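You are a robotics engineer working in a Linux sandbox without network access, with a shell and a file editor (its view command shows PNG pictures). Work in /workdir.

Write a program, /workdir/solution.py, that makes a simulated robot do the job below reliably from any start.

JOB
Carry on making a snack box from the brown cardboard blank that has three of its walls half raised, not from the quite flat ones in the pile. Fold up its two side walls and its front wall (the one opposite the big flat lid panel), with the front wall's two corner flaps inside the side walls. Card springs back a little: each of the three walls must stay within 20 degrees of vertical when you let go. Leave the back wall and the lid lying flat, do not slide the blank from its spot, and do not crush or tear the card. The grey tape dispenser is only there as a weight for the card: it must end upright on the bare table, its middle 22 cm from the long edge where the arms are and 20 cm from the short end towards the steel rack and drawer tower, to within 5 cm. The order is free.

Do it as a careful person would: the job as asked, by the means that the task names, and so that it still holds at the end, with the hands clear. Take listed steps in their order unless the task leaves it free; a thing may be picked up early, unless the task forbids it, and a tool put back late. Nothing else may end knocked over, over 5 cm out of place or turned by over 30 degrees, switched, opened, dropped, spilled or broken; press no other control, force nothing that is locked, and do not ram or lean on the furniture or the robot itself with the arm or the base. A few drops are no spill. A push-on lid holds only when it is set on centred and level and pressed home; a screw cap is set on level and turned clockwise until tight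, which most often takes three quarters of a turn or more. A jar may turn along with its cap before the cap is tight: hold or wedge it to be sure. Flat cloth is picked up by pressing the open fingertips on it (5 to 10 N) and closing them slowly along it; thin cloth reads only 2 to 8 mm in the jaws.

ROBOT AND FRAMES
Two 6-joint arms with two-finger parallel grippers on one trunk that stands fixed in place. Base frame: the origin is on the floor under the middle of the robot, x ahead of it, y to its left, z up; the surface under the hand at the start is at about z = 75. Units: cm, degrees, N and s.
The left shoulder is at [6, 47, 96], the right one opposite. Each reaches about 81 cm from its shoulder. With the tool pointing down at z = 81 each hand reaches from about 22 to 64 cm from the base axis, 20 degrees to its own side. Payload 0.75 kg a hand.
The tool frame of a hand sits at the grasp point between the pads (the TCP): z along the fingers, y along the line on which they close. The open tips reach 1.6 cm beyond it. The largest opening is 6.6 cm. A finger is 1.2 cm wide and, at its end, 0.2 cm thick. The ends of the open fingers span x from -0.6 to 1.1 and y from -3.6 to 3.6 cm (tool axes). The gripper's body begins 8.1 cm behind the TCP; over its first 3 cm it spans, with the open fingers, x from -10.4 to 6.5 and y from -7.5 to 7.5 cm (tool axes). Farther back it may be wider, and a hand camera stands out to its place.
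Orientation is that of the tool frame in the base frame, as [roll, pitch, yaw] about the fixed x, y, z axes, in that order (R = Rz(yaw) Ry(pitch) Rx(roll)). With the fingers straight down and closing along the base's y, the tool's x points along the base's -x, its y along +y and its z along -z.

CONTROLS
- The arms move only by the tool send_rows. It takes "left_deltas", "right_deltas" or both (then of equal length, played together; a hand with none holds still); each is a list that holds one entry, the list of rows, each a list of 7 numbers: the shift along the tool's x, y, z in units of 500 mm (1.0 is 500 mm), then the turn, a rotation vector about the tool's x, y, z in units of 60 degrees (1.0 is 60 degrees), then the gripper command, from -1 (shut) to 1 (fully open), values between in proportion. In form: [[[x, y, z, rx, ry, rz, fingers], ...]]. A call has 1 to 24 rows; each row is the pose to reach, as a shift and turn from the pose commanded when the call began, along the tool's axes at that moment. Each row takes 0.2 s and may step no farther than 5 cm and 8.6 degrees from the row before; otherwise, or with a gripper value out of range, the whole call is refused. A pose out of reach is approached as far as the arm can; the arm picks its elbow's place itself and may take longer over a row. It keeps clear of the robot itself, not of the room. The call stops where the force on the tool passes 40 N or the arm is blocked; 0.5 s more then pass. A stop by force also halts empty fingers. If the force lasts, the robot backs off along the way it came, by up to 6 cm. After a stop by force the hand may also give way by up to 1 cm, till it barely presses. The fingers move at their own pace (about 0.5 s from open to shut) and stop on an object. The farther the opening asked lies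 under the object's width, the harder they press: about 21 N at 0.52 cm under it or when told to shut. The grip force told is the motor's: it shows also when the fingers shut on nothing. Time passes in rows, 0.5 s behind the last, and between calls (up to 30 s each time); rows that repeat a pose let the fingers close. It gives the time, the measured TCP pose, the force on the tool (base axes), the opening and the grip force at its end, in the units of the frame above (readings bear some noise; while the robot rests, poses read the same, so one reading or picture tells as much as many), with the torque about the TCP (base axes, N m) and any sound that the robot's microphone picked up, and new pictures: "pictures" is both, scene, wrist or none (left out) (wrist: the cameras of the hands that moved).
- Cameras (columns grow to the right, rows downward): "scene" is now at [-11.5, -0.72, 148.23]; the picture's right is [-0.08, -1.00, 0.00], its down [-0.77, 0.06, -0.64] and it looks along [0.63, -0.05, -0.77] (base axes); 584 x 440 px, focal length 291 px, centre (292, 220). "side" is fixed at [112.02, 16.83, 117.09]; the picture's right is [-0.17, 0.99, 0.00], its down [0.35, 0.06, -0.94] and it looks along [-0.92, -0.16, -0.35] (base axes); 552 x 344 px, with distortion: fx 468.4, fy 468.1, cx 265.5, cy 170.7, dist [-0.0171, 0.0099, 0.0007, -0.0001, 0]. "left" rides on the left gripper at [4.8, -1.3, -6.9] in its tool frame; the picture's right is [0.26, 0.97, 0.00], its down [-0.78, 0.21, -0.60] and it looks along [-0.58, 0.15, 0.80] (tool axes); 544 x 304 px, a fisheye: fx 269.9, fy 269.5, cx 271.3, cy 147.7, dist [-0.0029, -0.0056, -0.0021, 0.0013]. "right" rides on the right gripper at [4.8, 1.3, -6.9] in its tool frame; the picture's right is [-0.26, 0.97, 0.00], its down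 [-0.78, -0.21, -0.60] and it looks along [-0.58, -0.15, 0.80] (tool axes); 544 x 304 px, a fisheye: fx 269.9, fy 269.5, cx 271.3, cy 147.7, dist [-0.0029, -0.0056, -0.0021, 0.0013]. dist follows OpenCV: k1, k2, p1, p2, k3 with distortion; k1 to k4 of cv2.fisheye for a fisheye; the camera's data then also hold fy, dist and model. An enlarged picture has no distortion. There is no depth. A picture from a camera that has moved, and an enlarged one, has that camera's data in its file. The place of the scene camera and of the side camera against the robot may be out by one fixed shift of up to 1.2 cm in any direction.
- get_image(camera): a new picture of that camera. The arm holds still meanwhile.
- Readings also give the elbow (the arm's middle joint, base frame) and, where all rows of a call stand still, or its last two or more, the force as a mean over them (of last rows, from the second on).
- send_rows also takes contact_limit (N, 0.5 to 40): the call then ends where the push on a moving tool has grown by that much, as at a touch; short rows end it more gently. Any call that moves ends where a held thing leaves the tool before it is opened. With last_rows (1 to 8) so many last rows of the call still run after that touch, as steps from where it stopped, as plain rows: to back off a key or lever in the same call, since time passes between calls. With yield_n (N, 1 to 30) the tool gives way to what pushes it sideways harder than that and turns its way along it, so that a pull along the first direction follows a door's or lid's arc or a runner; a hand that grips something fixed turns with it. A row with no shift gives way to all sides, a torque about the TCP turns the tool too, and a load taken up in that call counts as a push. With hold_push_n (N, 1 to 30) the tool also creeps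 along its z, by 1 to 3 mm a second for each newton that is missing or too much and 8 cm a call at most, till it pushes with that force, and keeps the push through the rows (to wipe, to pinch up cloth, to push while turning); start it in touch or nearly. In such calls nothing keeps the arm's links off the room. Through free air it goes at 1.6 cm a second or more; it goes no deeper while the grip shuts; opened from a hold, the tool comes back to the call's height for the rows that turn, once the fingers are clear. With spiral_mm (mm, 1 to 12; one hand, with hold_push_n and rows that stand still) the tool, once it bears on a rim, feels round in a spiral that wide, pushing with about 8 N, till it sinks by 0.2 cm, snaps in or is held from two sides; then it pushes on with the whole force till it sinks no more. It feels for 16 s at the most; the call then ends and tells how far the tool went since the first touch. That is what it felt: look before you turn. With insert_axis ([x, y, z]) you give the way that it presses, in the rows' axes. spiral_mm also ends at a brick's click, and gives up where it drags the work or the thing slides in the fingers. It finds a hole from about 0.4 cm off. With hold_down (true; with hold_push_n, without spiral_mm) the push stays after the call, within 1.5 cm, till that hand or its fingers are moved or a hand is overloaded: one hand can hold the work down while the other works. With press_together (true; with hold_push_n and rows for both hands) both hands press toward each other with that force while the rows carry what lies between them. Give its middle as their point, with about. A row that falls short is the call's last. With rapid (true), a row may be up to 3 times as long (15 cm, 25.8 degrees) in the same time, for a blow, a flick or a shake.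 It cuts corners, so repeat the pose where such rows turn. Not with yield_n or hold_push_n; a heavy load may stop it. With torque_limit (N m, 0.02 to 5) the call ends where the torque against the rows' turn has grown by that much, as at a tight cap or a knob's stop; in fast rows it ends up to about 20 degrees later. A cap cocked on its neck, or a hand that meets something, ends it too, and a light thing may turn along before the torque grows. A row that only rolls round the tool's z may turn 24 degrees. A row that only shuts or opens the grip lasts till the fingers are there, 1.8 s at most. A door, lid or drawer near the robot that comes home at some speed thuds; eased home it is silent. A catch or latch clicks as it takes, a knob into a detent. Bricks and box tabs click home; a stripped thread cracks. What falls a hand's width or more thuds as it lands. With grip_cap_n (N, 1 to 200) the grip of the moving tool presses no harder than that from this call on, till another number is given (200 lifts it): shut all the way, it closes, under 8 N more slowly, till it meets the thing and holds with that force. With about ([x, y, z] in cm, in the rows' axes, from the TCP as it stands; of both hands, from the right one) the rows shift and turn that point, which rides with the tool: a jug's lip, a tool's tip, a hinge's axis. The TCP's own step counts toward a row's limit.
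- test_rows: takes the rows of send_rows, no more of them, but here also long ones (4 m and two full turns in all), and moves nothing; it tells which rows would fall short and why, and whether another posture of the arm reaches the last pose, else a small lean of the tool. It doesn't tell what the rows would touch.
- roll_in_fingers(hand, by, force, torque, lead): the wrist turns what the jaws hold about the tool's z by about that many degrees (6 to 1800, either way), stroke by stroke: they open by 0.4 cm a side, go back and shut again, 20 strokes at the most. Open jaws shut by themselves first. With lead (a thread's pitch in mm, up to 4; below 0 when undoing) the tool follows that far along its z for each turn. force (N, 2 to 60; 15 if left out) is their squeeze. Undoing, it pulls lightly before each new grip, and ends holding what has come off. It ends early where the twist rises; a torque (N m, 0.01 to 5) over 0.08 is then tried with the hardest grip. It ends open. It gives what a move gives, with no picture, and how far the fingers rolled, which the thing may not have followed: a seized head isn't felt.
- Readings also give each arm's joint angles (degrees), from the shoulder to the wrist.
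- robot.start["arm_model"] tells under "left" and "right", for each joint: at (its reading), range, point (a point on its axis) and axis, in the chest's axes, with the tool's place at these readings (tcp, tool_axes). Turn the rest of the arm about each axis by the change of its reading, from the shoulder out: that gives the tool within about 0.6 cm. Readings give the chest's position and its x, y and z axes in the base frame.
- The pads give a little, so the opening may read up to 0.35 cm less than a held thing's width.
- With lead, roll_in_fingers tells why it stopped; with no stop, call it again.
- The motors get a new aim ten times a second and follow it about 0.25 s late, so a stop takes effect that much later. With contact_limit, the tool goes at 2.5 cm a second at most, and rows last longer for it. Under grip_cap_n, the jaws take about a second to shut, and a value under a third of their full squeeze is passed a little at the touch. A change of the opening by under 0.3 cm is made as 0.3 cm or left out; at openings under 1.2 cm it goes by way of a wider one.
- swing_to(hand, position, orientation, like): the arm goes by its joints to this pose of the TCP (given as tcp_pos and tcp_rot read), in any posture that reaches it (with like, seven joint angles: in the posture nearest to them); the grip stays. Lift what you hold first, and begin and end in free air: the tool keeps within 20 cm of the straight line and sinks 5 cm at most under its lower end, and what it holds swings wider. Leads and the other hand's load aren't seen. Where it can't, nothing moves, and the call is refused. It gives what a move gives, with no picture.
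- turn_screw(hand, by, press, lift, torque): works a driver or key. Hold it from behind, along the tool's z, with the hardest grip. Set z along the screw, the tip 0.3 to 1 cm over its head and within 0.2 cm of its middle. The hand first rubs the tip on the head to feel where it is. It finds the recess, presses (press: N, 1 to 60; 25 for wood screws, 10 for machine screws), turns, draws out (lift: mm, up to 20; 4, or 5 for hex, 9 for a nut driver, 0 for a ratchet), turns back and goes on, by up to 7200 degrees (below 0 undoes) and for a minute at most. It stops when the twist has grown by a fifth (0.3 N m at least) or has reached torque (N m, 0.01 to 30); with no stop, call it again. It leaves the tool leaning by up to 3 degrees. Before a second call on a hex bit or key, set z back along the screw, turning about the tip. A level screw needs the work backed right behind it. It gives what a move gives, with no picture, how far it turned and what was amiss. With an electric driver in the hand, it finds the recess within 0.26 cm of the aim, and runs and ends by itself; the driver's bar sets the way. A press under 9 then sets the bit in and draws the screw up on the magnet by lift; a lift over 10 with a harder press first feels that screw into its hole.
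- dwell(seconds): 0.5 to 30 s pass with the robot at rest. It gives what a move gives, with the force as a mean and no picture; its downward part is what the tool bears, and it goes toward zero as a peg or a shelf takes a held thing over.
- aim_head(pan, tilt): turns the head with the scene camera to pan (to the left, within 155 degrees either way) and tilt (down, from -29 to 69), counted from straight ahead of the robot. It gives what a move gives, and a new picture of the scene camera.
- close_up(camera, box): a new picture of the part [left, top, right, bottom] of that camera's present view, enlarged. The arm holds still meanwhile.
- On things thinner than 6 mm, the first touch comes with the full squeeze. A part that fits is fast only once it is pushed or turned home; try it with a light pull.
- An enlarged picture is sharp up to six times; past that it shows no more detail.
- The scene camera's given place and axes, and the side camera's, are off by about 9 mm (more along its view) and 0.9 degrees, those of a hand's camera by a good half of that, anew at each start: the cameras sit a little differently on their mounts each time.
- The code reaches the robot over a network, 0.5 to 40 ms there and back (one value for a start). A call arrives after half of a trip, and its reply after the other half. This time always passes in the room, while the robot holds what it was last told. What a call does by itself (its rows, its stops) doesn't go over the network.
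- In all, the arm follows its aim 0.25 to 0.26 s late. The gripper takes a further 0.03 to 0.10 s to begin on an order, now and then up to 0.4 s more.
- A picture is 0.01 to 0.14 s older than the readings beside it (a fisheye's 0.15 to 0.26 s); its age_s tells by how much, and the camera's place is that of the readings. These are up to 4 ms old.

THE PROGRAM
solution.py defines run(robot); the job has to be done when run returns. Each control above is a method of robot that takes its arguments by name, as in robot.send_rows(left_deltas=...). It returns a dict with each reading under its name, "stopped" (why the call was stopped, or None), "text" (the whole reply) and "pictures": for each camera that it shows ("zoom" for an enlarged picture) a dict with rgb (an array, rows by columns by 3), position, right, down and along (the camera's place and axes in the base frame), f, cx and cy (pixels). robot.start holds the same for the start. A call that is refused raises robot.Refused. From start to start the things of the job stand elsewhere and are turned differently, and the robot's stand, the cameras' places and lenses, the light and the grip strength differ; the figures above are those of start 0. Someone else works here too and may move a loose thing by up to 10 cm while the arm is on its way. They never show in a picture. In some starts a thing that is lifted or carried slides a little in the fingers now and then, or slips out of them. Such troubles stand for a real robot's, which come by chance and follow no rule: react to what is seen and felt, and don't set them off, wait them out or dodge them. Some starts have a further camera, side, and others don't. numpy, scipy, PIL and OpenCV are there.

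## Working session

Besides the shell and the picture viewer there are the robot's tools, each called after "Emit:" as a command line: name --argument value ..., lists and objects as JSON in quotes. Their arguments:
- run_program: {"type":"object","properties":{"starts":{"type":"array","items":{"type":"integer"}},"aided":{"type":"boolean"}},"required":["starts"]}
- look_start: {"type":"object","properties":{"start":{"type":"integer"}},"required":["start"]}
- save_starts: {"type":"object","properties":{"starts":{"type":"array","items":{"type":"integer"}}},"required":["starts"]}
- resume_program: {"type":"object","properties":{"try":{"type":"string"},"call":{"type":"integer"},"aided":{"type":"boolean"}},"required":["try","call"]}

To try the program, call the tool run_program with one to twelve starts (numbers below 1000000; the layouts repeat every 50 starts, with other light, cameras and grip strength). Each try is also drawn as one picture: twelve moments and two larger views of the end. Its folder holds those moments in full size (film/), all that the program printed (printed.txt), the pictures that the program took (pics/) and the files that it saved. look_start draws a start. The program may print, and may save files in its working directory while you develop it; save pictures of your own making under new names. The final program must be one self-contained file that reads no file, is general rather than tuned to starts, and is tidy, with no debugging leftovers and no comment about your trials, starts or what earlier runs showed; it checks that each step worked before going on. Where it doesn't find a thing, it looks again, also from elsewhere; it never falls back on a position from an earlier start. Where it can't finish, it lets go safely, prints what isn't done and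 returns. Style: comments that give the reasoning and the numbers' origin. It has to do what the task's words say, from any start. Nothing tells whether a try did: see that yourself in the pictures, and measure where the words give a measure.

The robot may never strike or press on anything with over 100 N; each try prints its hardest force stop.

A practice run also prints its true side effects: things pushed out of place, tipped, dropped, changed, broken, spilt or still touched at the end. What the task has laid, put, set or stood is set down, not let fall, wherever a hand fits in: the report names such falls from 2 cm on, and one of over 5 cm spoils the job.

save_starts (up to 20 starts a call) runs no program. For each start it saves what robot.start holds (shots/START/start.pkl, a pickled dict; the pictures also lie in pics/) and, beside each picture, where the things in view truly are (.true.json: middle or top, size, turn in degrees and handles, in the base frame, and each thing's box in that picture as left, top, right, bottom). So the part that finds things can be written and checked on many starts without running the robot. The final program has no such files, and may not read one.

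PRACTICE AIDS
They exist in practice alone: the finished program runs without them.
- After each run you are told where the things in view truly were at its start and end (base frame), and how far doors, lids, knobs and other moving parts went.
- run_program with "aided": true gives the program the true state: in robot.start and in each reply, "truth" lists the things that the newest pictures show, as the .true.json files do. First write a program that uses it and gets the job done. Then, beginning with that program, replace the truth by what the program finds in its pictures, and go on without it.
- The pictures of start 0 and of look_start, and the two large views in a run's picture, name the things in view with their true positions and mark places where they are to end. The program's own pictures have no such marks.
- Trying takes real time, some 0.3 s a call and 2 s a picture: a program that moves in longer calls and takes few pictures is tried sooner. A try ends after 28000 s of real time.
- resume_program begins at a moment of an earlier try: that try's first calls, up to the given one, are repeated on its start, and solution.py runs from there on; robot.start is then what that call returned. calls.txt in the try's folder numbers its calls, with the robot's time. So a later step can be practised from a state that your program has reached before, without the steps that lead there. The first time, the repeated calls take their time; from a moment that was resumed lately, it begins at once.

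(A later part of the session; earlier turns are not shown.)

```bash
cd /workdir && cat build.sh && wc -l src/* && cat src/a_head.py src/c_arm.py
```

```text
#!/bin/bash
# build.sh dev|final [extra]
cd /workdir
F="src/a_head.py src/b_see.py src/b_things.py src/c_arm.py src/d_scene.py src/e_job.py"
if [ "$1" = dev ]; then cat $F dev/aid.py $2 > solution.py
else cat $F | grep -v '# DEV$' > solution.py; fi
python3 -c "import ast;ast.parse(open('solution.py').read())" && wc -l solution.py
   44 src/a_head.py
  210 src/b_see.py
  104 src/b_things.py
  262 src/c_arm.py
  145 src/d_scene.py
  397 src/e_job.py
 1162 total
"""Fold up three walls of a half-folded snack box, then put the tape dispenser on its spot.

All lengths are in cm and all angles in degrees.
"""
import cv2
import numpy as np
from scipy.spatial.transform import Rotation


# ---------------------------------------------------------------- small tools

class Trouble(Exception):
    """A step did not work and cannot be mended; the text says which."""


def turn(vector):
    """The rotation matrix of a rotation vector."""
    return Rotation.from_rotvec(vector, degrees=True).as_matrix()


def turn_of(matrix):
    """The rotation vector of a rotation matrix."""
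    return Rotation.from_matrix(matrix).as_rotvec(degrees=True)


def about_z(angle):
    return turn([0.0, 0.0, angle])


def wrap(angle, period=360.0):
    return (angle + period / 2) % period - period / 2


def length(vector):
    return float(np.linalg.norm(vector))


def leaning(heading, lean):
    """The tool's axes when the fingers point down and `lean` degrees towards `heading`.

    The jaws close level and across the heading; the hand camera is on the trailing side.
    """
    return about_z(heading) @ turn([0.0, 180.0 - lean, 0.0])


# ---------------------------------------------------------------- the arms

JOINTS = [0, 1, 3, 4, 5, 6]     # of the seven readings, the third is no joint
SHOULDER, ELBOW, ROLL, PITCH = 1, 2, 3, 4
# A joint rests short of its command by a bias (gravity) and by a dead band (friction) against
# the way it last moved. Both are measured in free air; the bias is learnt anew after each move.
JOINT_BIAS = np.array([0.0, -0.45, 0.15, -0.45, -0.7, 0.6])
JOINT_BAND = np.array([0.18, 1.08, 0.58, 0.36, 0.35, 0.32])
# The dispenser's weight turns each joint by this much per cm that a degree of it lifts the TCP.
JOINT_SAG = np.array([0.0, 1.3, 0.7, 0.5, 1.2, 0.0])
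# The readings are off the true joints by about this much, anew at each start.
JOINT_ERROR = np.array([1.0, 0.6, 0.9, 2.8, 1.8, 2.3])
OPEN, SHUT = 1.0, -1.0
# The outline of an open finger in the tool's axes: its back, the two corners of its tip, its pad.
FINGER = np.array([(1.48, 4.88, -1.6), (0.8, 3.37, 1.8), (-0.2, 3.33, 1.7), (-1.89, 3.78, -3.2)])
HALF_OPENING, TIP = 3.3, np.array([0.3, 0.0, 1.75])


class Arm:
    """One arm, moved by poses of its tool in the frame of the scene camera's measurements.

    The readings come from the motors and are off the true hand by a centimetre and some degrees.
    `errors` holds what the hand camera has found: an angle for each joint, and the shift
    between the robot's frame and the scene camera's.
    """

    def __init__(self, robot, side):
        self.robot, self.side = robot, side
        model, chest = robot.start["arm_model"][side], np.array(robot.start["chest position"])
        self.zero = np.array(model["at"])[JOINTS]
        self.limits = np.array(model["range"])[JOINTS]
        self.points = np.array(model["point"])[JOINTS] + chest
        self.axes = np.array([a / np.linalg.norm(a) for a in np.array(model["axis"])[JOINTS]])
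        self.tool = np.array(model["tcp"]) + chest, turn(turn_of(np.array(model["tool_axes"]).T))
        self.shoulder, elbow, wrist = self.points[[1, 2, 4]]
        self.span = length(elbow - self.shoulder) + length(wrist - elbow)
        self.hand_length = length(self.tool[0] - wrist)
        self.errors, self.doubt = np.zeros(9), np.diag(np.r_[JOINT_ERROR, 1.2, 1.2, 0.4] ** 2)
        self.mount, self.mount_support = np.zeros(6), 0.0
        self.bias, self.way = JOINT_BIAS.copy(), np.zeros(6)
        self.load = 0.0             # the part of the dispenser's weight that the hand bears
        self.grip = OPEN
        self.read(robot.start)
        self.aim = self.joints      # where the joints were last meant to come to rest
        self.commanded = self.as_read(self.joints + self.bias)[:2]

    def read(self, reply):
        side = self.side
        self.reading = (np.array(reply[side + "_tcp_pos"]),
                        Rotation.from_euler("xyz", reply[side + "_tcp_rot"], degrees=True).as_matrix())
        self.gap = reply[side + "_finger_gap"]
        # The pose is told more finely than the joint angles are.
        self.joints = self.inverse(*self.reading, np.array(reply[side + "_joint angles"])[JOINTS], self.as_read)

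    def as_read(self, joints):
        """The tool's position, axes and Jacobian at these joint angles, as the robot reckons them."""
        rotation, offset, axes, points = np.eye(3), np.zeros(3), [], []
        for axis, point, angle in zip(self.axes, self.points, joints - self.zero):
            axes.append(rotation @ axis)
            points.append(rotation @ point + offset)
            step = turn(axis * angle)
            offset = offset + rotation @ (point - step @ point)
            rotation = rotation @ step
        position = rotation @ self.tool[0] + offset
        jacobian = np.vstack([np.radians(np.cross(axes, position - np.array(points)).T),
                              np.transpose(axes)])
        return position, rotation @ self.tool[1], jacobian

    def forward(self, joints):
        """The same, as they truly are."""
        position, rotation, jacobian = self.as_read(joints + self.errors[:6])
        return position + self.errors[6:], rotation, jacobian

    def pose(self):
        return self.forward(self.joints)[:2]

    def wrist(self, joints):
        position, rotation, _ = self.forward(joints)
        return position - self.hand_length * rotation[:, 2]

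    def inverse(self, position, rotation, joints, forward=None):
        """The joint angles near `joints` for a pose; a little damping keeps a stretched arm tame."""
        for _ in range(30):
            here, axes, jacobian = (forward or self.forward)(joints)
            miss = np.r_[position - here, turn_of(rotation @ axes.T)]
            step = np.linalg.solve(jacobian.T @ jacobian + 1e-5 * np.eye(6), jacobian.T @ miss)
            joints = joints + step * min(1.0, 15.0 / (np.abs(step).max() + 1e-9))
            joints = np.clip(joints, *self.limits.T)
            if np.abs(step).max() < 1e-3:
                break
        return joints

    def slack(self, position, rotation):
        """How far the wrist stays inside the reach of the stretched arm at this pose."""
        return self.span - length(position - self.hand_length * rotation[:, 2] - self.errors[6:] - self.shoulder)

    def expected_miss(self):
        """How the tool's pose depends on `errors`, and the covariance of what a picture will tell of it."""
        slopes = np.c_[self.forward(self.joints)[2], np.eye(6, 3)]
        return slopes, slopes @ self.doubt @ slopes.T + np.diag([0.1] * 3 + [0.3] * 3) ** 2

    def correct(self, miss):
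        """Take in by how much the hand was seen to be shifted and turned (a Kalman filter's step)."""
        slopes, covariance = self.expected_miss()
        gain = self.doubt @ slopes.T @ np.linalg.inv(covariance)
        self.errors = self.errors + gain @ miss
        # The errors change a little with posture and load, so the newest picture is to count most.
        self.doubt = self.doubt - gain @ slopes @ self.doubt + np.diag([0.1] * 3 + [0.3] * 3 + [0.1] * 3) ** 2

    def view(self):
        """A picture of the hand camera without the open fingers, placed where the hand truly is.

        The camera sits some 0.5 cm off its mount; the fingers' own outline in it tells by how much.
        """
        reply = self.robot.get_image(camera=self.side)
        self.robot.keep(f"hand{self.robot.count()}", reply, errors=self.errors.copy())  # DEV
        picture, (position, rotation) = reply["pictures"][self.side], self.reading
        view, bold = View(picture), View(picture, faint=12.0)
        outline = (line(*FINGER, step=0.3) + line(*FINGER * [1, -1, 1], step=0.3)).moved(position, rotation)
        mount, found = search(bold, lambda v: carried(outline.pieces, v[..., :3] @ rotation.T, v[..., 3:] @ rotation.T,
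                                                      view.position), [0.45, 0.35, 0.5, 0.3, 0.3, 0.3], 2000)
        if found > self.mount_support:
            self.mount, self.mount_support = mount, found
        view.correct(rotation @ self.mount[:3], rotation @ self.mount[3:], view.position)
        for back, *tip, pad in (FINGER, FINGER * [1, -1, 1]):
            edge = line(tip[0] + 1.35 * (back - tip[0]), *tip, tip[1] + 1.7 * (pad - tip[1]))
            edge = view.pixels(edge.moved(position, rotation).pieces[:, 0])
            border, bottom = view.size[0] * (edge[0, 0] > view.centre[0]), view.size[1]
            view.blank_out(np.r_[edge, [(edge[-1, 0], bottom), (border, bottom), (border, edge[0, 1])]])
        truly, axes = self.pose()
        view.correct(position - truly, turn_of(rotation @ axes.T), truly)
        return view

    def command_for(self, joints):
        """The pose to command so that the joints come to rest at these angles."""
        sag = self.load * JOINT_SAG * self.as_read(joints)[2][2]
        band = self.way * JOINT_BAND * (1 + 0.35 * self.load)
        return self.as_read(joints + self.bias + band + sag)[:2]

    def send(self, commands, **limits):
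        """Play commanded poses as rows; returns why they were stopped, or None."""
        for first in range(0, len(commands), 24):
            here, axes = self.commanded
            part = commands[first:first + 24]
            rows = [np.r_[axes.T @ (p - here) / 50, turn_of(axes.T @ r) / 60, self.grip].tolist()
                    for p, r in part]
            reply = self.robot.send_rows(**{self.side + "_deltas": [rows]}, **limits)
            self.read(reply)
            if reply["stopped"]:
                self.commanded = self.reading       # a stop sets it so
                return reply["stopped"]
            if "out of reach" in reply["text"]:     # a row that falls short ends the call where it got to
                self.commanded = self.command_for(self.joints)
                return "a pose was out of reach"
            self.commanded = part[-1]
        return None

    def follow(self, path, learn=False, load=None, ease=False, **limits):
        """Pass through these joint angles, each joint commanded ahead by what it is going to lag.

        `learn` is for free air: what the joints miss at the end is taken into their bias.
        `load` is the part of the dispenser's weight that the hand is to bear at the end.
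        With `ease`, shoulder and elbow are left in the middle of their dead bands.
        """
        loads = np.linspace(self.load, self.load if load is None else load, len(path))
        commands = [self.commanded]
        for last, aim, self.load in zip(path, path[1:], loads[1:]):
            self.way = np.where(np.abs(aim - last) > 0.1 / len(path), np.sign(aim - last), self.way)
            if ease and aim is path[-1]:
                self.way[SHOULDER] = 0
            commands += in_rows(commands[-1], self.command_for(aim))
        if ease:
            self.way[ELBOW] = 0
        # Two rows on the spot let the soft joints come to rest before they are read.
        commands += in_rows(commands[-1], self.command_for(path[-1])) * 2
        stopped = self.send(commands[1:], **limits)
        self.aim = self.joints if stopped else path[-1]
        self.robot.moved(self, path, stopped)  # DEV
        if learn and not stopped:
            self.bias += 0.7 * np.clip(path[-1] - self.joints, -1.5, 1.5)
        return stopped

    def line(self, position, rotation, step):
        """The joint angles along the straight way to a pose, about `step` cm apart."""
        here, axes = self.pose()
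        shift, swing = position - here, turn_of(axes.T @ rotation)
        count = int(max(length(shift) / step, length(swing) / max(2 * step, 2.0))) + 1
        path = [self.joints]
        for part in np.arange(1, count + 1) / count:
            path.append(self.inverse(here + part * shift, axes @ turn(part * swing), path[-1]))
        return path

    def arc(self, wrist_joints, rotation, step):
        """The joint angles on the way on which the first three joints run evenly to new angles
        while the hand turns evenly to `rotation`; each turns by about `step` degrees at a time."""
        start, first = self.aim, self.forward(self.aim)[1]
        change, swing = wrist_joints - start[:3], turn_of(first.T @ rotation)
        count = int(max(np.abs(change).max(), length(swing) / 3) / step) + 1
        path = [start]
        for part in np.arange(1, count + 1) / count:
            joints = np.r_[start[:3] + part * change, path[-1][3:]]
            wanted = first @ turn(part * swing)
            path.append(self.inverse(self.wrist(joints) + self.hand_length * wanted[:, 2], wanted, joints))
        return path

    def move(self, position, rotation, step, **how):
        return self.follow(self.line(position, rotation, step), **how)

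    def go(self, position, rotation=None, step=2.5, within=None):
        """A move through free air; with `within` it is mended till the TCP is that near."""
        rotation = self.forward(self.aim)[1] if rotation is None else rotation
        stops = 0
        for _ in range(5):
            stopped = self.move(position, rotation, step, learn=True)
            if stopped:
                stops += 1
                if stops > 2:
                    raise Trouble(f"the {self.side} arm was stopped: {stopped}")
            elif within is None or length(self.pose()[0] - position) < within:
                break

    def push(self, position, inward, step):
        """Push something along `inward` till the readings show the TCP at `position`.

        The soft joints give way to the push, so what is missing is added, never all of it at once.
        """
        aim, rotation = position, self.forward(self.aim)[1]
        for _ in range(5):
            stopped = self.move(aim, rotation, step)
            short = (position - self.pose()[0]) @ inward
            if stopped or short < 0.1:
                break
            aim = aim + 0.7 * min(short, 1.0) * inward

    def set_grip(self, grip):
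        self.grip = grip
        self.send([self.commanded] * 5)

    def heading_to(self, point):
        """The heading of the stretched-out arm when it points at that place."""
        x, y = (point - self.shoulder)[:2]
        return np.degrees(np.arctan2(y, x))

    def park(self):
        """Straight up till the fingers are over all things, then aside, out of the scene camera's way."""
        position, rotation = self.pose()
        if position[2] < TABLE + 13:
            position[2] = TABLE + 15
            position[:2] += max(4 - self.slack(position, rotation), 0) * -direction(self.heading_to(position))[:2]
            self.go(position, rotation, step=1.5)
        self.grip = OPEN
        self.go(np.array([30.0, 38.0 * np.sign(self.shoulder[1]), TABLE + 25]), leaning(0, 0), step=3.5)


def in_rows(start, end):
    """The way between two commanded poses, cut to the 5 cm and 8.6 degrees allowed to a row."""
    swing = turn_of(start[1].T @ end[1])
    count = int(max(length(end[0] - start[0]) / 4.8, length(swing) / 8.3)) + 1
    return [(start[0] + part * (end[0] - start[0]), start[1] @ turn(part * swing))
            for part in np.arange(1, count + 1) / count]
```

```bash
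cd /workdir && cat src/e_job.py
```

```text
# ---------------------------------------------------------------- fingers on things

def touching(point, outward, rotation, top):
    """The TCP's place when the shut fingers touch an upright face that ends at the height `top`.

    They touch it above `point`, and their lowest corner is at that point's height.
    """
    edges = np.r_[np.linspace(FINGER[1], FINGER[0], 15), np.linspace(FINGER[2], FINGER[3], 15)] - [0, HALF_OPENING, 0]
    edges = np.r_[edges, edges * [1, -1, 1]] @ rotation.T
    lowest = edges[:, 2].min()
    beside = edges[edges[:, 2] - lowest <= top - point[2]]
    return point - np.r_[beside[np.argmin(beside @ outward), :2], lowest]


def steepest(arm, tip, heading, slack, least=20):
    """The tool's axes with the least lean that leaves the arm that slack, with the fingertips at `tip`."""
    rotations = [leaning(heading, lean) for lean in range(least, 55, 5)]
    return next((r for r in rotations if arm.slack(tip - r @ TIP, r) >= slack), rotations[-1])


def pushing_axes(arm, tip, inward, swerve, least):
    """The tool's axes for a push, headed up to `swerve` off `inward` towards the way that the arm points."""
    return steepest(arm, tip, inward + np.clip(wrap(arm.heading_to(tip) - inward), -swerve, swerve), 6.0, least)


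def roll_hold(end, lean, radius):
    """The TCP and the tool's axes, in the dispenser's frame, for pinching the faces of the tape roll.

    The body is nearly as wide as the open jaws, so it is the roll that is taken, on the tower's side,
    where the centre of weight is. The fingers come from the tower's end (0) or from the roll's (180),
    and keep `radius` away from the axle: with their tips, or with their backs.
    """
    rotation = leaning(end, lean)
    nearest, angle = (TIP, 40.0) if end == 0 else (FINGER[1] * [1, 0, 1], lean + 15.0)
    point = np.array([AXLE[0], 0, AXLE[1]]) + turn([0, angle, 0]) @ [-radius, 0, 0]
    return point - rotation @ nearest, rotation


def holding(hold, pose):
    """The TCP and the tool's axes of a hand that has that hold on a thing at that pose."""
    return place(pose, hold[0]), about_z(pose[2]) @ hold[1]


def held_pose(hold, position, rotation):
    """The pose of the thing that a hand at this place has that hold on."""
    axes = rotation @ hold[1].T
    return np.r_[(position - axes @ hold[0])[:2], turn_of(axes)[2]]


def clearance(one, other):
    """The gap between two rectangles, each a pose and half sizes, square to the side that shows it widest."""
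    gaps = []
    for (pose, half), (other_pose, (x, y)) in ((one, other), (other, one)):
        corners = local(pose, place(other_pose, block(-x, x, -y, y)))[:, :2]
        gaps += [*(corners.min(axis=0) - half), *(-corners.max(axis=0) - half)]
    return max(gaps)


# ---------------------------------------------------------------- the job

# The dispenser's spot, from the table's corner. The scale can only keep it nearer to the long edge,
# never farther, so it is aimed half a centimetre beyond the 22 cm.
SPOT = 22.5, -20.0, 0.0
# Both the dispenser's distance from its spot and the scale's from its place must stay under 5 cm.
NEAR_ENOUGH, SCALE_MOVE = 4.4, 3.9
SCALE_GAP = 0.5
# A wall must stay above 70 degrees. It may sink by 3 when the next is folded, and by 3 more when
# the weight comes off.
FOLDED, UPRIGHT = 79.0, 71.0
SLIDE_LOAD = 0.4


class Job:
    """The steps of the job, each with its own check."""

    def __init__(self, robot):
        self.scene = Scene(robot)
        self.poses = self.scene.poses
        self.left, self.right = Arm(robot, "left"), Arm(robot, "right")
        self.pinch_radius = HUB_RADIUS + 0.5

    def do(self):
        self.left.park()
        self.right.park()
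        self.find_box()
        # The front wall is first, so that the side walls close over its flaps. The dispenser stays
        # on the blank meanwhile and keeps it from sliding.
        for name in ("front", "right", "left"):
            self.fold(name)
        self.find_spot()
        self.make_room()
        self.move_dispenser()
        self.scene.measure_walls()
        low = [name for name, angle in self.scene.angles.items() if angle < UPRIGHT]
        if low:
            raise Trouble(f"these walls have sunk again: {', '.join(low)}")

    def find_box(self):
        """The blank is sought ahead of the robot, where both arms reach, and the dispenser on it."""
        self.scene.find("blank", [50.0, -8.0, 0.0], distance=6.0)
        blank = self.poses["blank"]
        self.scene.find("dispenser", np.r_[place(blank, [5, 0, 0])[:2], blank[2]], distance=3.0)
        self.scene.measure_walls()

    def find_spot(self):
        """The table's corner is sought near the left arm's foot, and the scale about the spot."""
        self.scene.find("table", np.r_[self.left.shoulder[:2] + [20, -10], 0.0], distance=6.0)
        self.scene.find("scale", np.r_[self.spot()[:2] + 6, 0.0], distance=6.0)

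    def sight(self, arm, name, position, rotation):
        """Bring the open hand to this pose and find out there where it truly is; else from farther back."""
        back = -direction(arm.heading_to(position))
        for shift in (0.0, 4.0):
            arm.go(position + shift * (UP + back), rotation)
            if self.scene.sight(arm, name):
                return True
        return False

    # ------------------------------------------------------------ the walls

    def fold(self, name):
        """Push a wall upright till it stays up. Each new push goes 0.2 cm (2 degrees) farther."""
        arm, farther = self.left if name == "left" else self.right, 0.0
        for _ in range(5):
            if self.scene.angles[name] >= FOLDED:
                return
            if self.push_wall(arm, name, farther):
                farther += 0.2
            arm.park()
            self.scene.measure_walls()
            self.scene.find("dispenser", distance=0.7)
        if self.scene.angles[name] < UPRIGHT:
            raise Trouble(f"the {name} wall does not stay up")

    def push_wall(self, arm, name, farther):
        """The shut fingers start under the wall's overhang and end upright over its hinge, 5 cm up.

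        That is as far as the front wall goes: a degree more, and its flaps stand on the base.
        """
        pose, (heading, hinge) = self.poses["blank"], WALLS[name]
        outward = direction(pose[2] + heading)
        point = place(pose) + (hinge + 0.1 - farther) * outward + 5.1 * UP
        rotation = pushing_axes(arm, point, pose[2] + heading + 180, 28.0, 25)
        end = touching(point, outward, rotation, TABLE + WALL_HEIGHT)
        start = end + 6.5 * outward - 1.5 * UP
        if not self.sight(arm, "blank", start + 8 * UP, rotation):
            return False
        arm.grip = SHUT
        arm.go(start + 4 * UP, rotation, step=1.0)
        arm.go(start, step=1.0, within=0.3)
        arm.go(end + 0.2 * (start - end), step=0.7)
        arm.push(end, -outward, 0.3)
        self.scene.robot.state("pushed " + name, arm, end)  # DEV
        arm.go(end + 3 * outward, step=1.0)
        return True

    # ------------------------------------------------------------ room for the dispenser

    def spot(self):
        return place(self.poses["table"], SPOT)

    def beside_scale(self):
        """The side of the scale along which the dispenser comes nearest to its spot, as the heading
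        in which that side faces and the scale's half sizes across and along it; and how near that is."""
        pose, sides = self.poses["scale"], []
        for quarter in range(4):
            heading, (across, along) = pose[2] + 90 * quarter, np.roll(SCALE_HALF, quarter)
            off = across + SCALE_GAP + DISPENSER_HALF[1] - direction(heading) @ (self.spot() - place(pose))
            sides.append((max(off, 0.0), off, heading, across, along))
        off, _, *side = min(sides)
        return side, off

    def make_room(self):
        """Where the scale covers the spot, nudge it till it is as far from its place as the dispenser
        will be from the spot. The dispenser gains about 1.4 cm for each that the scale's middle goes."""
        change = np.zeros(3)
        for _ in range(5):
            side, off = self.beside_scale()
            moved = length(change[:2])
            distance = min((off - moved) / 2.4, SCALE_MOVE - moved)
            if off < 3.0 or distance < 0.3:
                return
            before = self.poses["scale"]
            pushed = self.push_scale(*side, 0.9 * distance + 0.15, max(1 - abs(change[2]) / 20, 0))
            self.left.park()
            self.scene.find("scale", distance=2.5)
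            if pushed:
                change += self.poses["scale"] - before

    def push_scale(self, heading, across, along, distance, turning):
        """Push low on the scale's side, well under its button, till its middle has gone `distance`.

        A push near the corner by the spot also turns the scale, which frees more of the spot. A plate
        of its size that is pushed d cm off its middle turns by d / 95 radians for each cm of the middle.
        """
        arm, middle = self.left, place(self.poses["scale"])
        outward, sideways = direction(heading), direction(heading + 90)
        lever = turning * (along - 3.2) * np.sign(sideways @ (self.spot() - middle))
        point = middle + across * outward + lever * sideways + 0.9 * UP
        rotation = pushing_axes(arm, point, heading + 180, 90.0, 20)
        touch = touching(point, outward, rotation, TABLE + SCALE_HEIGHT)
        start, end = touch + 2 * outward, touch - distance * (1 + lever ** 2 / 95) * outward
        if not self.sight(arm, "scale", start + 11 * UP - 6 * direction(arm.heading_to(start)), rotation):
            return False
        arm.grip = SHUT
        arm.go(start + 8 * UP, rotation, step=1.5)
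        arm.go(start + 3 * UP, step=1.5)
        arm.go(start, step=0.7, within=0.2)
        arm.push(end, -outward, 0.3)
        self.scene.robot.state("pushed scale %.1f" % distance, arm, end)  # DEV
        arm.go(end + 1.5 * outward, step=1.0)
        return True

    # ------------------------------------------------------------ the dispenser

    def room(self, pose):
        """The least gap between the dispenser at that pose and the box, its flat parts and the scale.
        The table's long edge counts too: the dispenser's middle is to stay 4 cm inside it."""
        blank = self.poses["blank"]
        flat = np.r_[place(blank, [18, 0, 0])[:2], blank[2]]
        others = (blank, (7.3, 9.2)), (flat, (12.0, 13.7)), (self.poses["scale"], SCALE_HALF)
        return min(*(clearance((pose, DISPENSER_HALF), other) for other in others),
                   local(self.poses["table"], place(pose))[0] - 4.0)

    def move_dispenser(self):
        """Only the right arm reaches the dispenser in the box, and only the left one reaches the spot.

        So the right one lifts it out and the left one slides it on. Each leg ends with a new look,
        which also deals with a miss, a slip, or someone's having moved it.
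        """
        for _ in range(8):
            pose = self.poses["dispenser"]
            in_box = local(self.poses["blank"], place(pose))[1] < 8.0 and self.room(pose) < 0
            arm, leg = (self.right, self.lift_out) if in_box else (self.left, self.slide_to_spot)
            expected = leg(arm)
            arm.park()
            self.scene.find("dispenser", expected, distance=3.0)
            self.scene.find("scale", distance=1.0)
            if length(place(self.poses["dispenser"]) - self.spot()) < NEAR_ENOUGH:
                return
        raise Trouble("the dispenser is not on its spot")

    def hold_for(self, arm, poses, slack):
        """The hold with the least lean that leaves the arm that slack at all of the poses.

        A stretched arm feels its joints' friction as a force and stops. But much lean near the robot
        straightens the wrist, which then cannot turn the hand: it is kept bent by 18 degrees.
        """
        end = 0 if abs(wrap(poses[0][2] - arm.heading_to(place(poses[0])))) < 90 else 180
        chosen = None
        for lean in range(20, 65, 5):
            hold, path = roll_hold(end, lean, self.pinch_radius), [arm.joints]
            for pose in poses:
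                path.append(arm.inverse(*holding(hold, pose), path[-1]))
            if chosen and min(joints[PITCH] for joints in path) < 18:
                break
            chosen = hold
            if min(arm.slack(*holding(hold, pose)) for pose in poses) >= slack:
                break
        return chosen

    def take(self, arm, hold):
        """Pinch the roll. Returns the hold as it has come out, or None."""
        pose = self.poses["dispenser"]
        position, rotation = holding(hold, pose)
        # The first look is as steep as can be: with much lean the camera looks over the dispenser.
        heading = np.degrees(np.arctan2(rotation[1, 2], rotation[0, 2]))
        above = position - 6 * direction(heading) + 7 * UP
        if not self.sight(arm, "dispenser", above, steepest(arm, above, heading, 5.0)):
            return None
        arm.go(position - 2 * direction(heading) + 6 * UP, rotation, step=1.5)
        arm.go(position + 2.5 * UP, step=0.7)
        if not self.scene.sight(arm, "dispenser"):
            return None
        arm.go(position, rotation, step=0.5, within=0.2)
        arm.set_grip(SHUT)
        self.scene.robot.state("shut", arm, position)  # DEV
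        if abs(arm.gap - ROLL_WIDTH) < 0.15:
            position, rotation = arm.pose()
            return local(pose, position) * [1, 0, 1], about_z(-pose[2]) @ rotation
        # A wider gap is the hub, a narrower one the air over the roll.
        self.pinch_radius += 0.3 * np.sign(arm.gap - ROLL_WIDTH)
        arm.set_grip(OPEN)
        return None

    def lift_out(self, arm):
        """Lift the dispenser over the walls and put it down before the box; returns where it should be.

        At this reach the shoulder is too weak for it. So the elbow alone lifts and lowers it, and the
        waist alone swings it, while the hand turns it to the heading that suits the left arm.
        """
        pose = self.poses["dispenser"]
        hold = self.take(arm, self.hold_for(arm, [pose], 8.0))
        if hold is None:
            return pose
        start, rotation = arm.aim, arm.pose()[1]
        turned = about_z(self.poses["blank"][2] + 90) @ hold[1]

        def wrist(waist, elbow):
            return arm.wrist(start + [waist, 0, elbow, 0, 0, 0])

        def landing(waist):
            return held_pose(hold, wrist(waist, 0) + arm.hand_length * turned[:, 2], turned)

        swing = max(np.arange(0, 60, 0.5), key=lambda waist: self.room(landing(waist)))
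        lift = next(e for e in np.arange(0, -45, -0.2) if wrist(0, e)[2] > wrist(0, 0)[2] + WALL_HEIGHT + 2.8)
        # The elbow also takes the hand outwards; the waist keeps that along the side walls.
        across = direction(self.poses["blank"][2] + 90)
        steer = min(np.arange(-8, 8, 0.1), key=lambda waist: abs((wrist(waist, lift) - wrist(0, 0)) @ across))
        arm.way[[SHOULDER, ELBOW]] = 0, -1
        stages = [(2 * steer / -lift, -2.0, rotation, 0.5, {"load": 1.0}), (steer, lift, rotation, 1.0, {"ease": True}),
                  (swing, lift, turned, 1.2, {}), (swing, -3.0, turned, 1.0, {}), (swing, 0.3, turned, 0.5, {})]
        for waist, elbow, axes, step, how in stages:
            for _ in range(3):
                stopped = arm.follow(arm.arc(start[:3] + [waist, 0, elbow], axes, step), **how)
                if not stopped or arm.gap < ROLL_WIDTH - 0.4:
                    break
            self.scene.robot.state("stage", arm)  # DEV
            if arm.gap < ROLL_WIDTH - 0.4:      # it has slipped out
                arm.load = 0.0
                arm.set_grip(OPEN)
                return held_pose(hold, *arm.pose())
        return self.put_down(arm, hold)

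    def put_down(self, arm, hold):
        """Leave the weight to the table, let go, and rise clear; returns where the dispenser should be."""
        arm.follow([arm.aim] * 5, load=0.0)
        pose = held_pose(hold, *arm.pose())
        position, rotation = holding(hold, pose)
        if arm.pose()[0][2] > position[2] + 0.6:       # a stop has left it in the air
            arm.move(position, rotation, 0.5)
        self.scene.robot.state("down", arm)  # DEV
        arm.set_grip(OPEN)
        arm.follow(arm.arc(arm.aim[:3] - [0, 4, 4], arm.forward(arm.aim)[1], 1.0))
        return pose

    def way_between(self, start, end):
        """Poses from `start` to `end` by the one of many turning points that best keeps 2 cm of room."""
        def by_way_of(point, count):
            return np.r_[np.linspace(start, point, count), np.linspace(point, end, count)[1:]]

        def cost(point):
            tight = sum(max(2.0 - self.room(pose), 0) ** 2 for pose in by_way_of(point, 7))
            return tight + 0.1 * (length((point - start)[:2]) + length((end - point)[:2]))

        points = (start + end) / 2 + [4.0, 4.0, 20.0] * np.random.default_rng(0).normal(size=(150, 3))
        return by_way_of(min([(start + end) / 2, *points], key=cost), 14)

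    def slide_to_spot(self, arm):
        """Slide the dispenser to its spot, or as near as the scale lets it; returns where it should be."""
        pose, ((heading, _, _), off) = self.poses["dispenser"], self.beside_scale()
        outward, target = direction(heading), self.spot() + off * direction(heading)
        # Of the two ways round, take the one in which the end that is now towards the arm stays so.
        facing = arm.heading_to(target) + pose[2] - wrap(pose[2] - arm.heading_to(place(pose)), 180)
        facing -= arm.heading_to(place(pose))
        target = np.r_[target[:2], facing + wrap(heading + 90 - facing, 180)]
        way = self.way_between(pose, target + 1.5 * outward)
        hold = self.take(arm, self.hold_for(arm, [*way, target], 14.0))
        if hold is None:
            return pose

        def slide(poses):
            path = [arm.aim]
            for next_pose in poses:
                path.append(arm.inverse(*holding(hold, next_pose), path[-1]))
            stopped = arm.follow(path)
            self.scene.robot.state("slid %s" % held_pose(hold, *arm.pose()), arm)  # DEV
            return not stopped and arm.gap > ROLL_WIDTH - 0.4

        arm.follow([arm.aim] * 4, load=SLIDE_LOAD)
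        aim, sliding = way[-1], slide(way[1:])
        # The table's friction holds the soft arm back, so the last part goes by the readings.
        for _ in range(6):
            miss = target - held_pose(hold, *arm.pose())
            miss[2] = wrap(miss[2])
            if not sliding or (miss @ outward > -0.15 and length(miss[:2]) < 0.8):
                break
            aim, sliding = aim + 0.8 * miss, slide(np.linspace(aim, aim + 0.8 * miss, 6)[1:])
        arm.aim = arm.joints
        self.scene.robot.state("target %s" % target, arm)  # DEV
        return self.put_down(arm, hold)


def run(robot):
    robot = Rec(robot)  # DEV
    job = Job(robot)
    robot.job = job  # DEV
    try:
        job.do()
        print("Done.")
    except (Trouble, robot.Refused) as trouble:
        print("Not done:", trouble)
        for arm in (job.left, job.right):
            arm.park()
    robot.end()  # DEV
```

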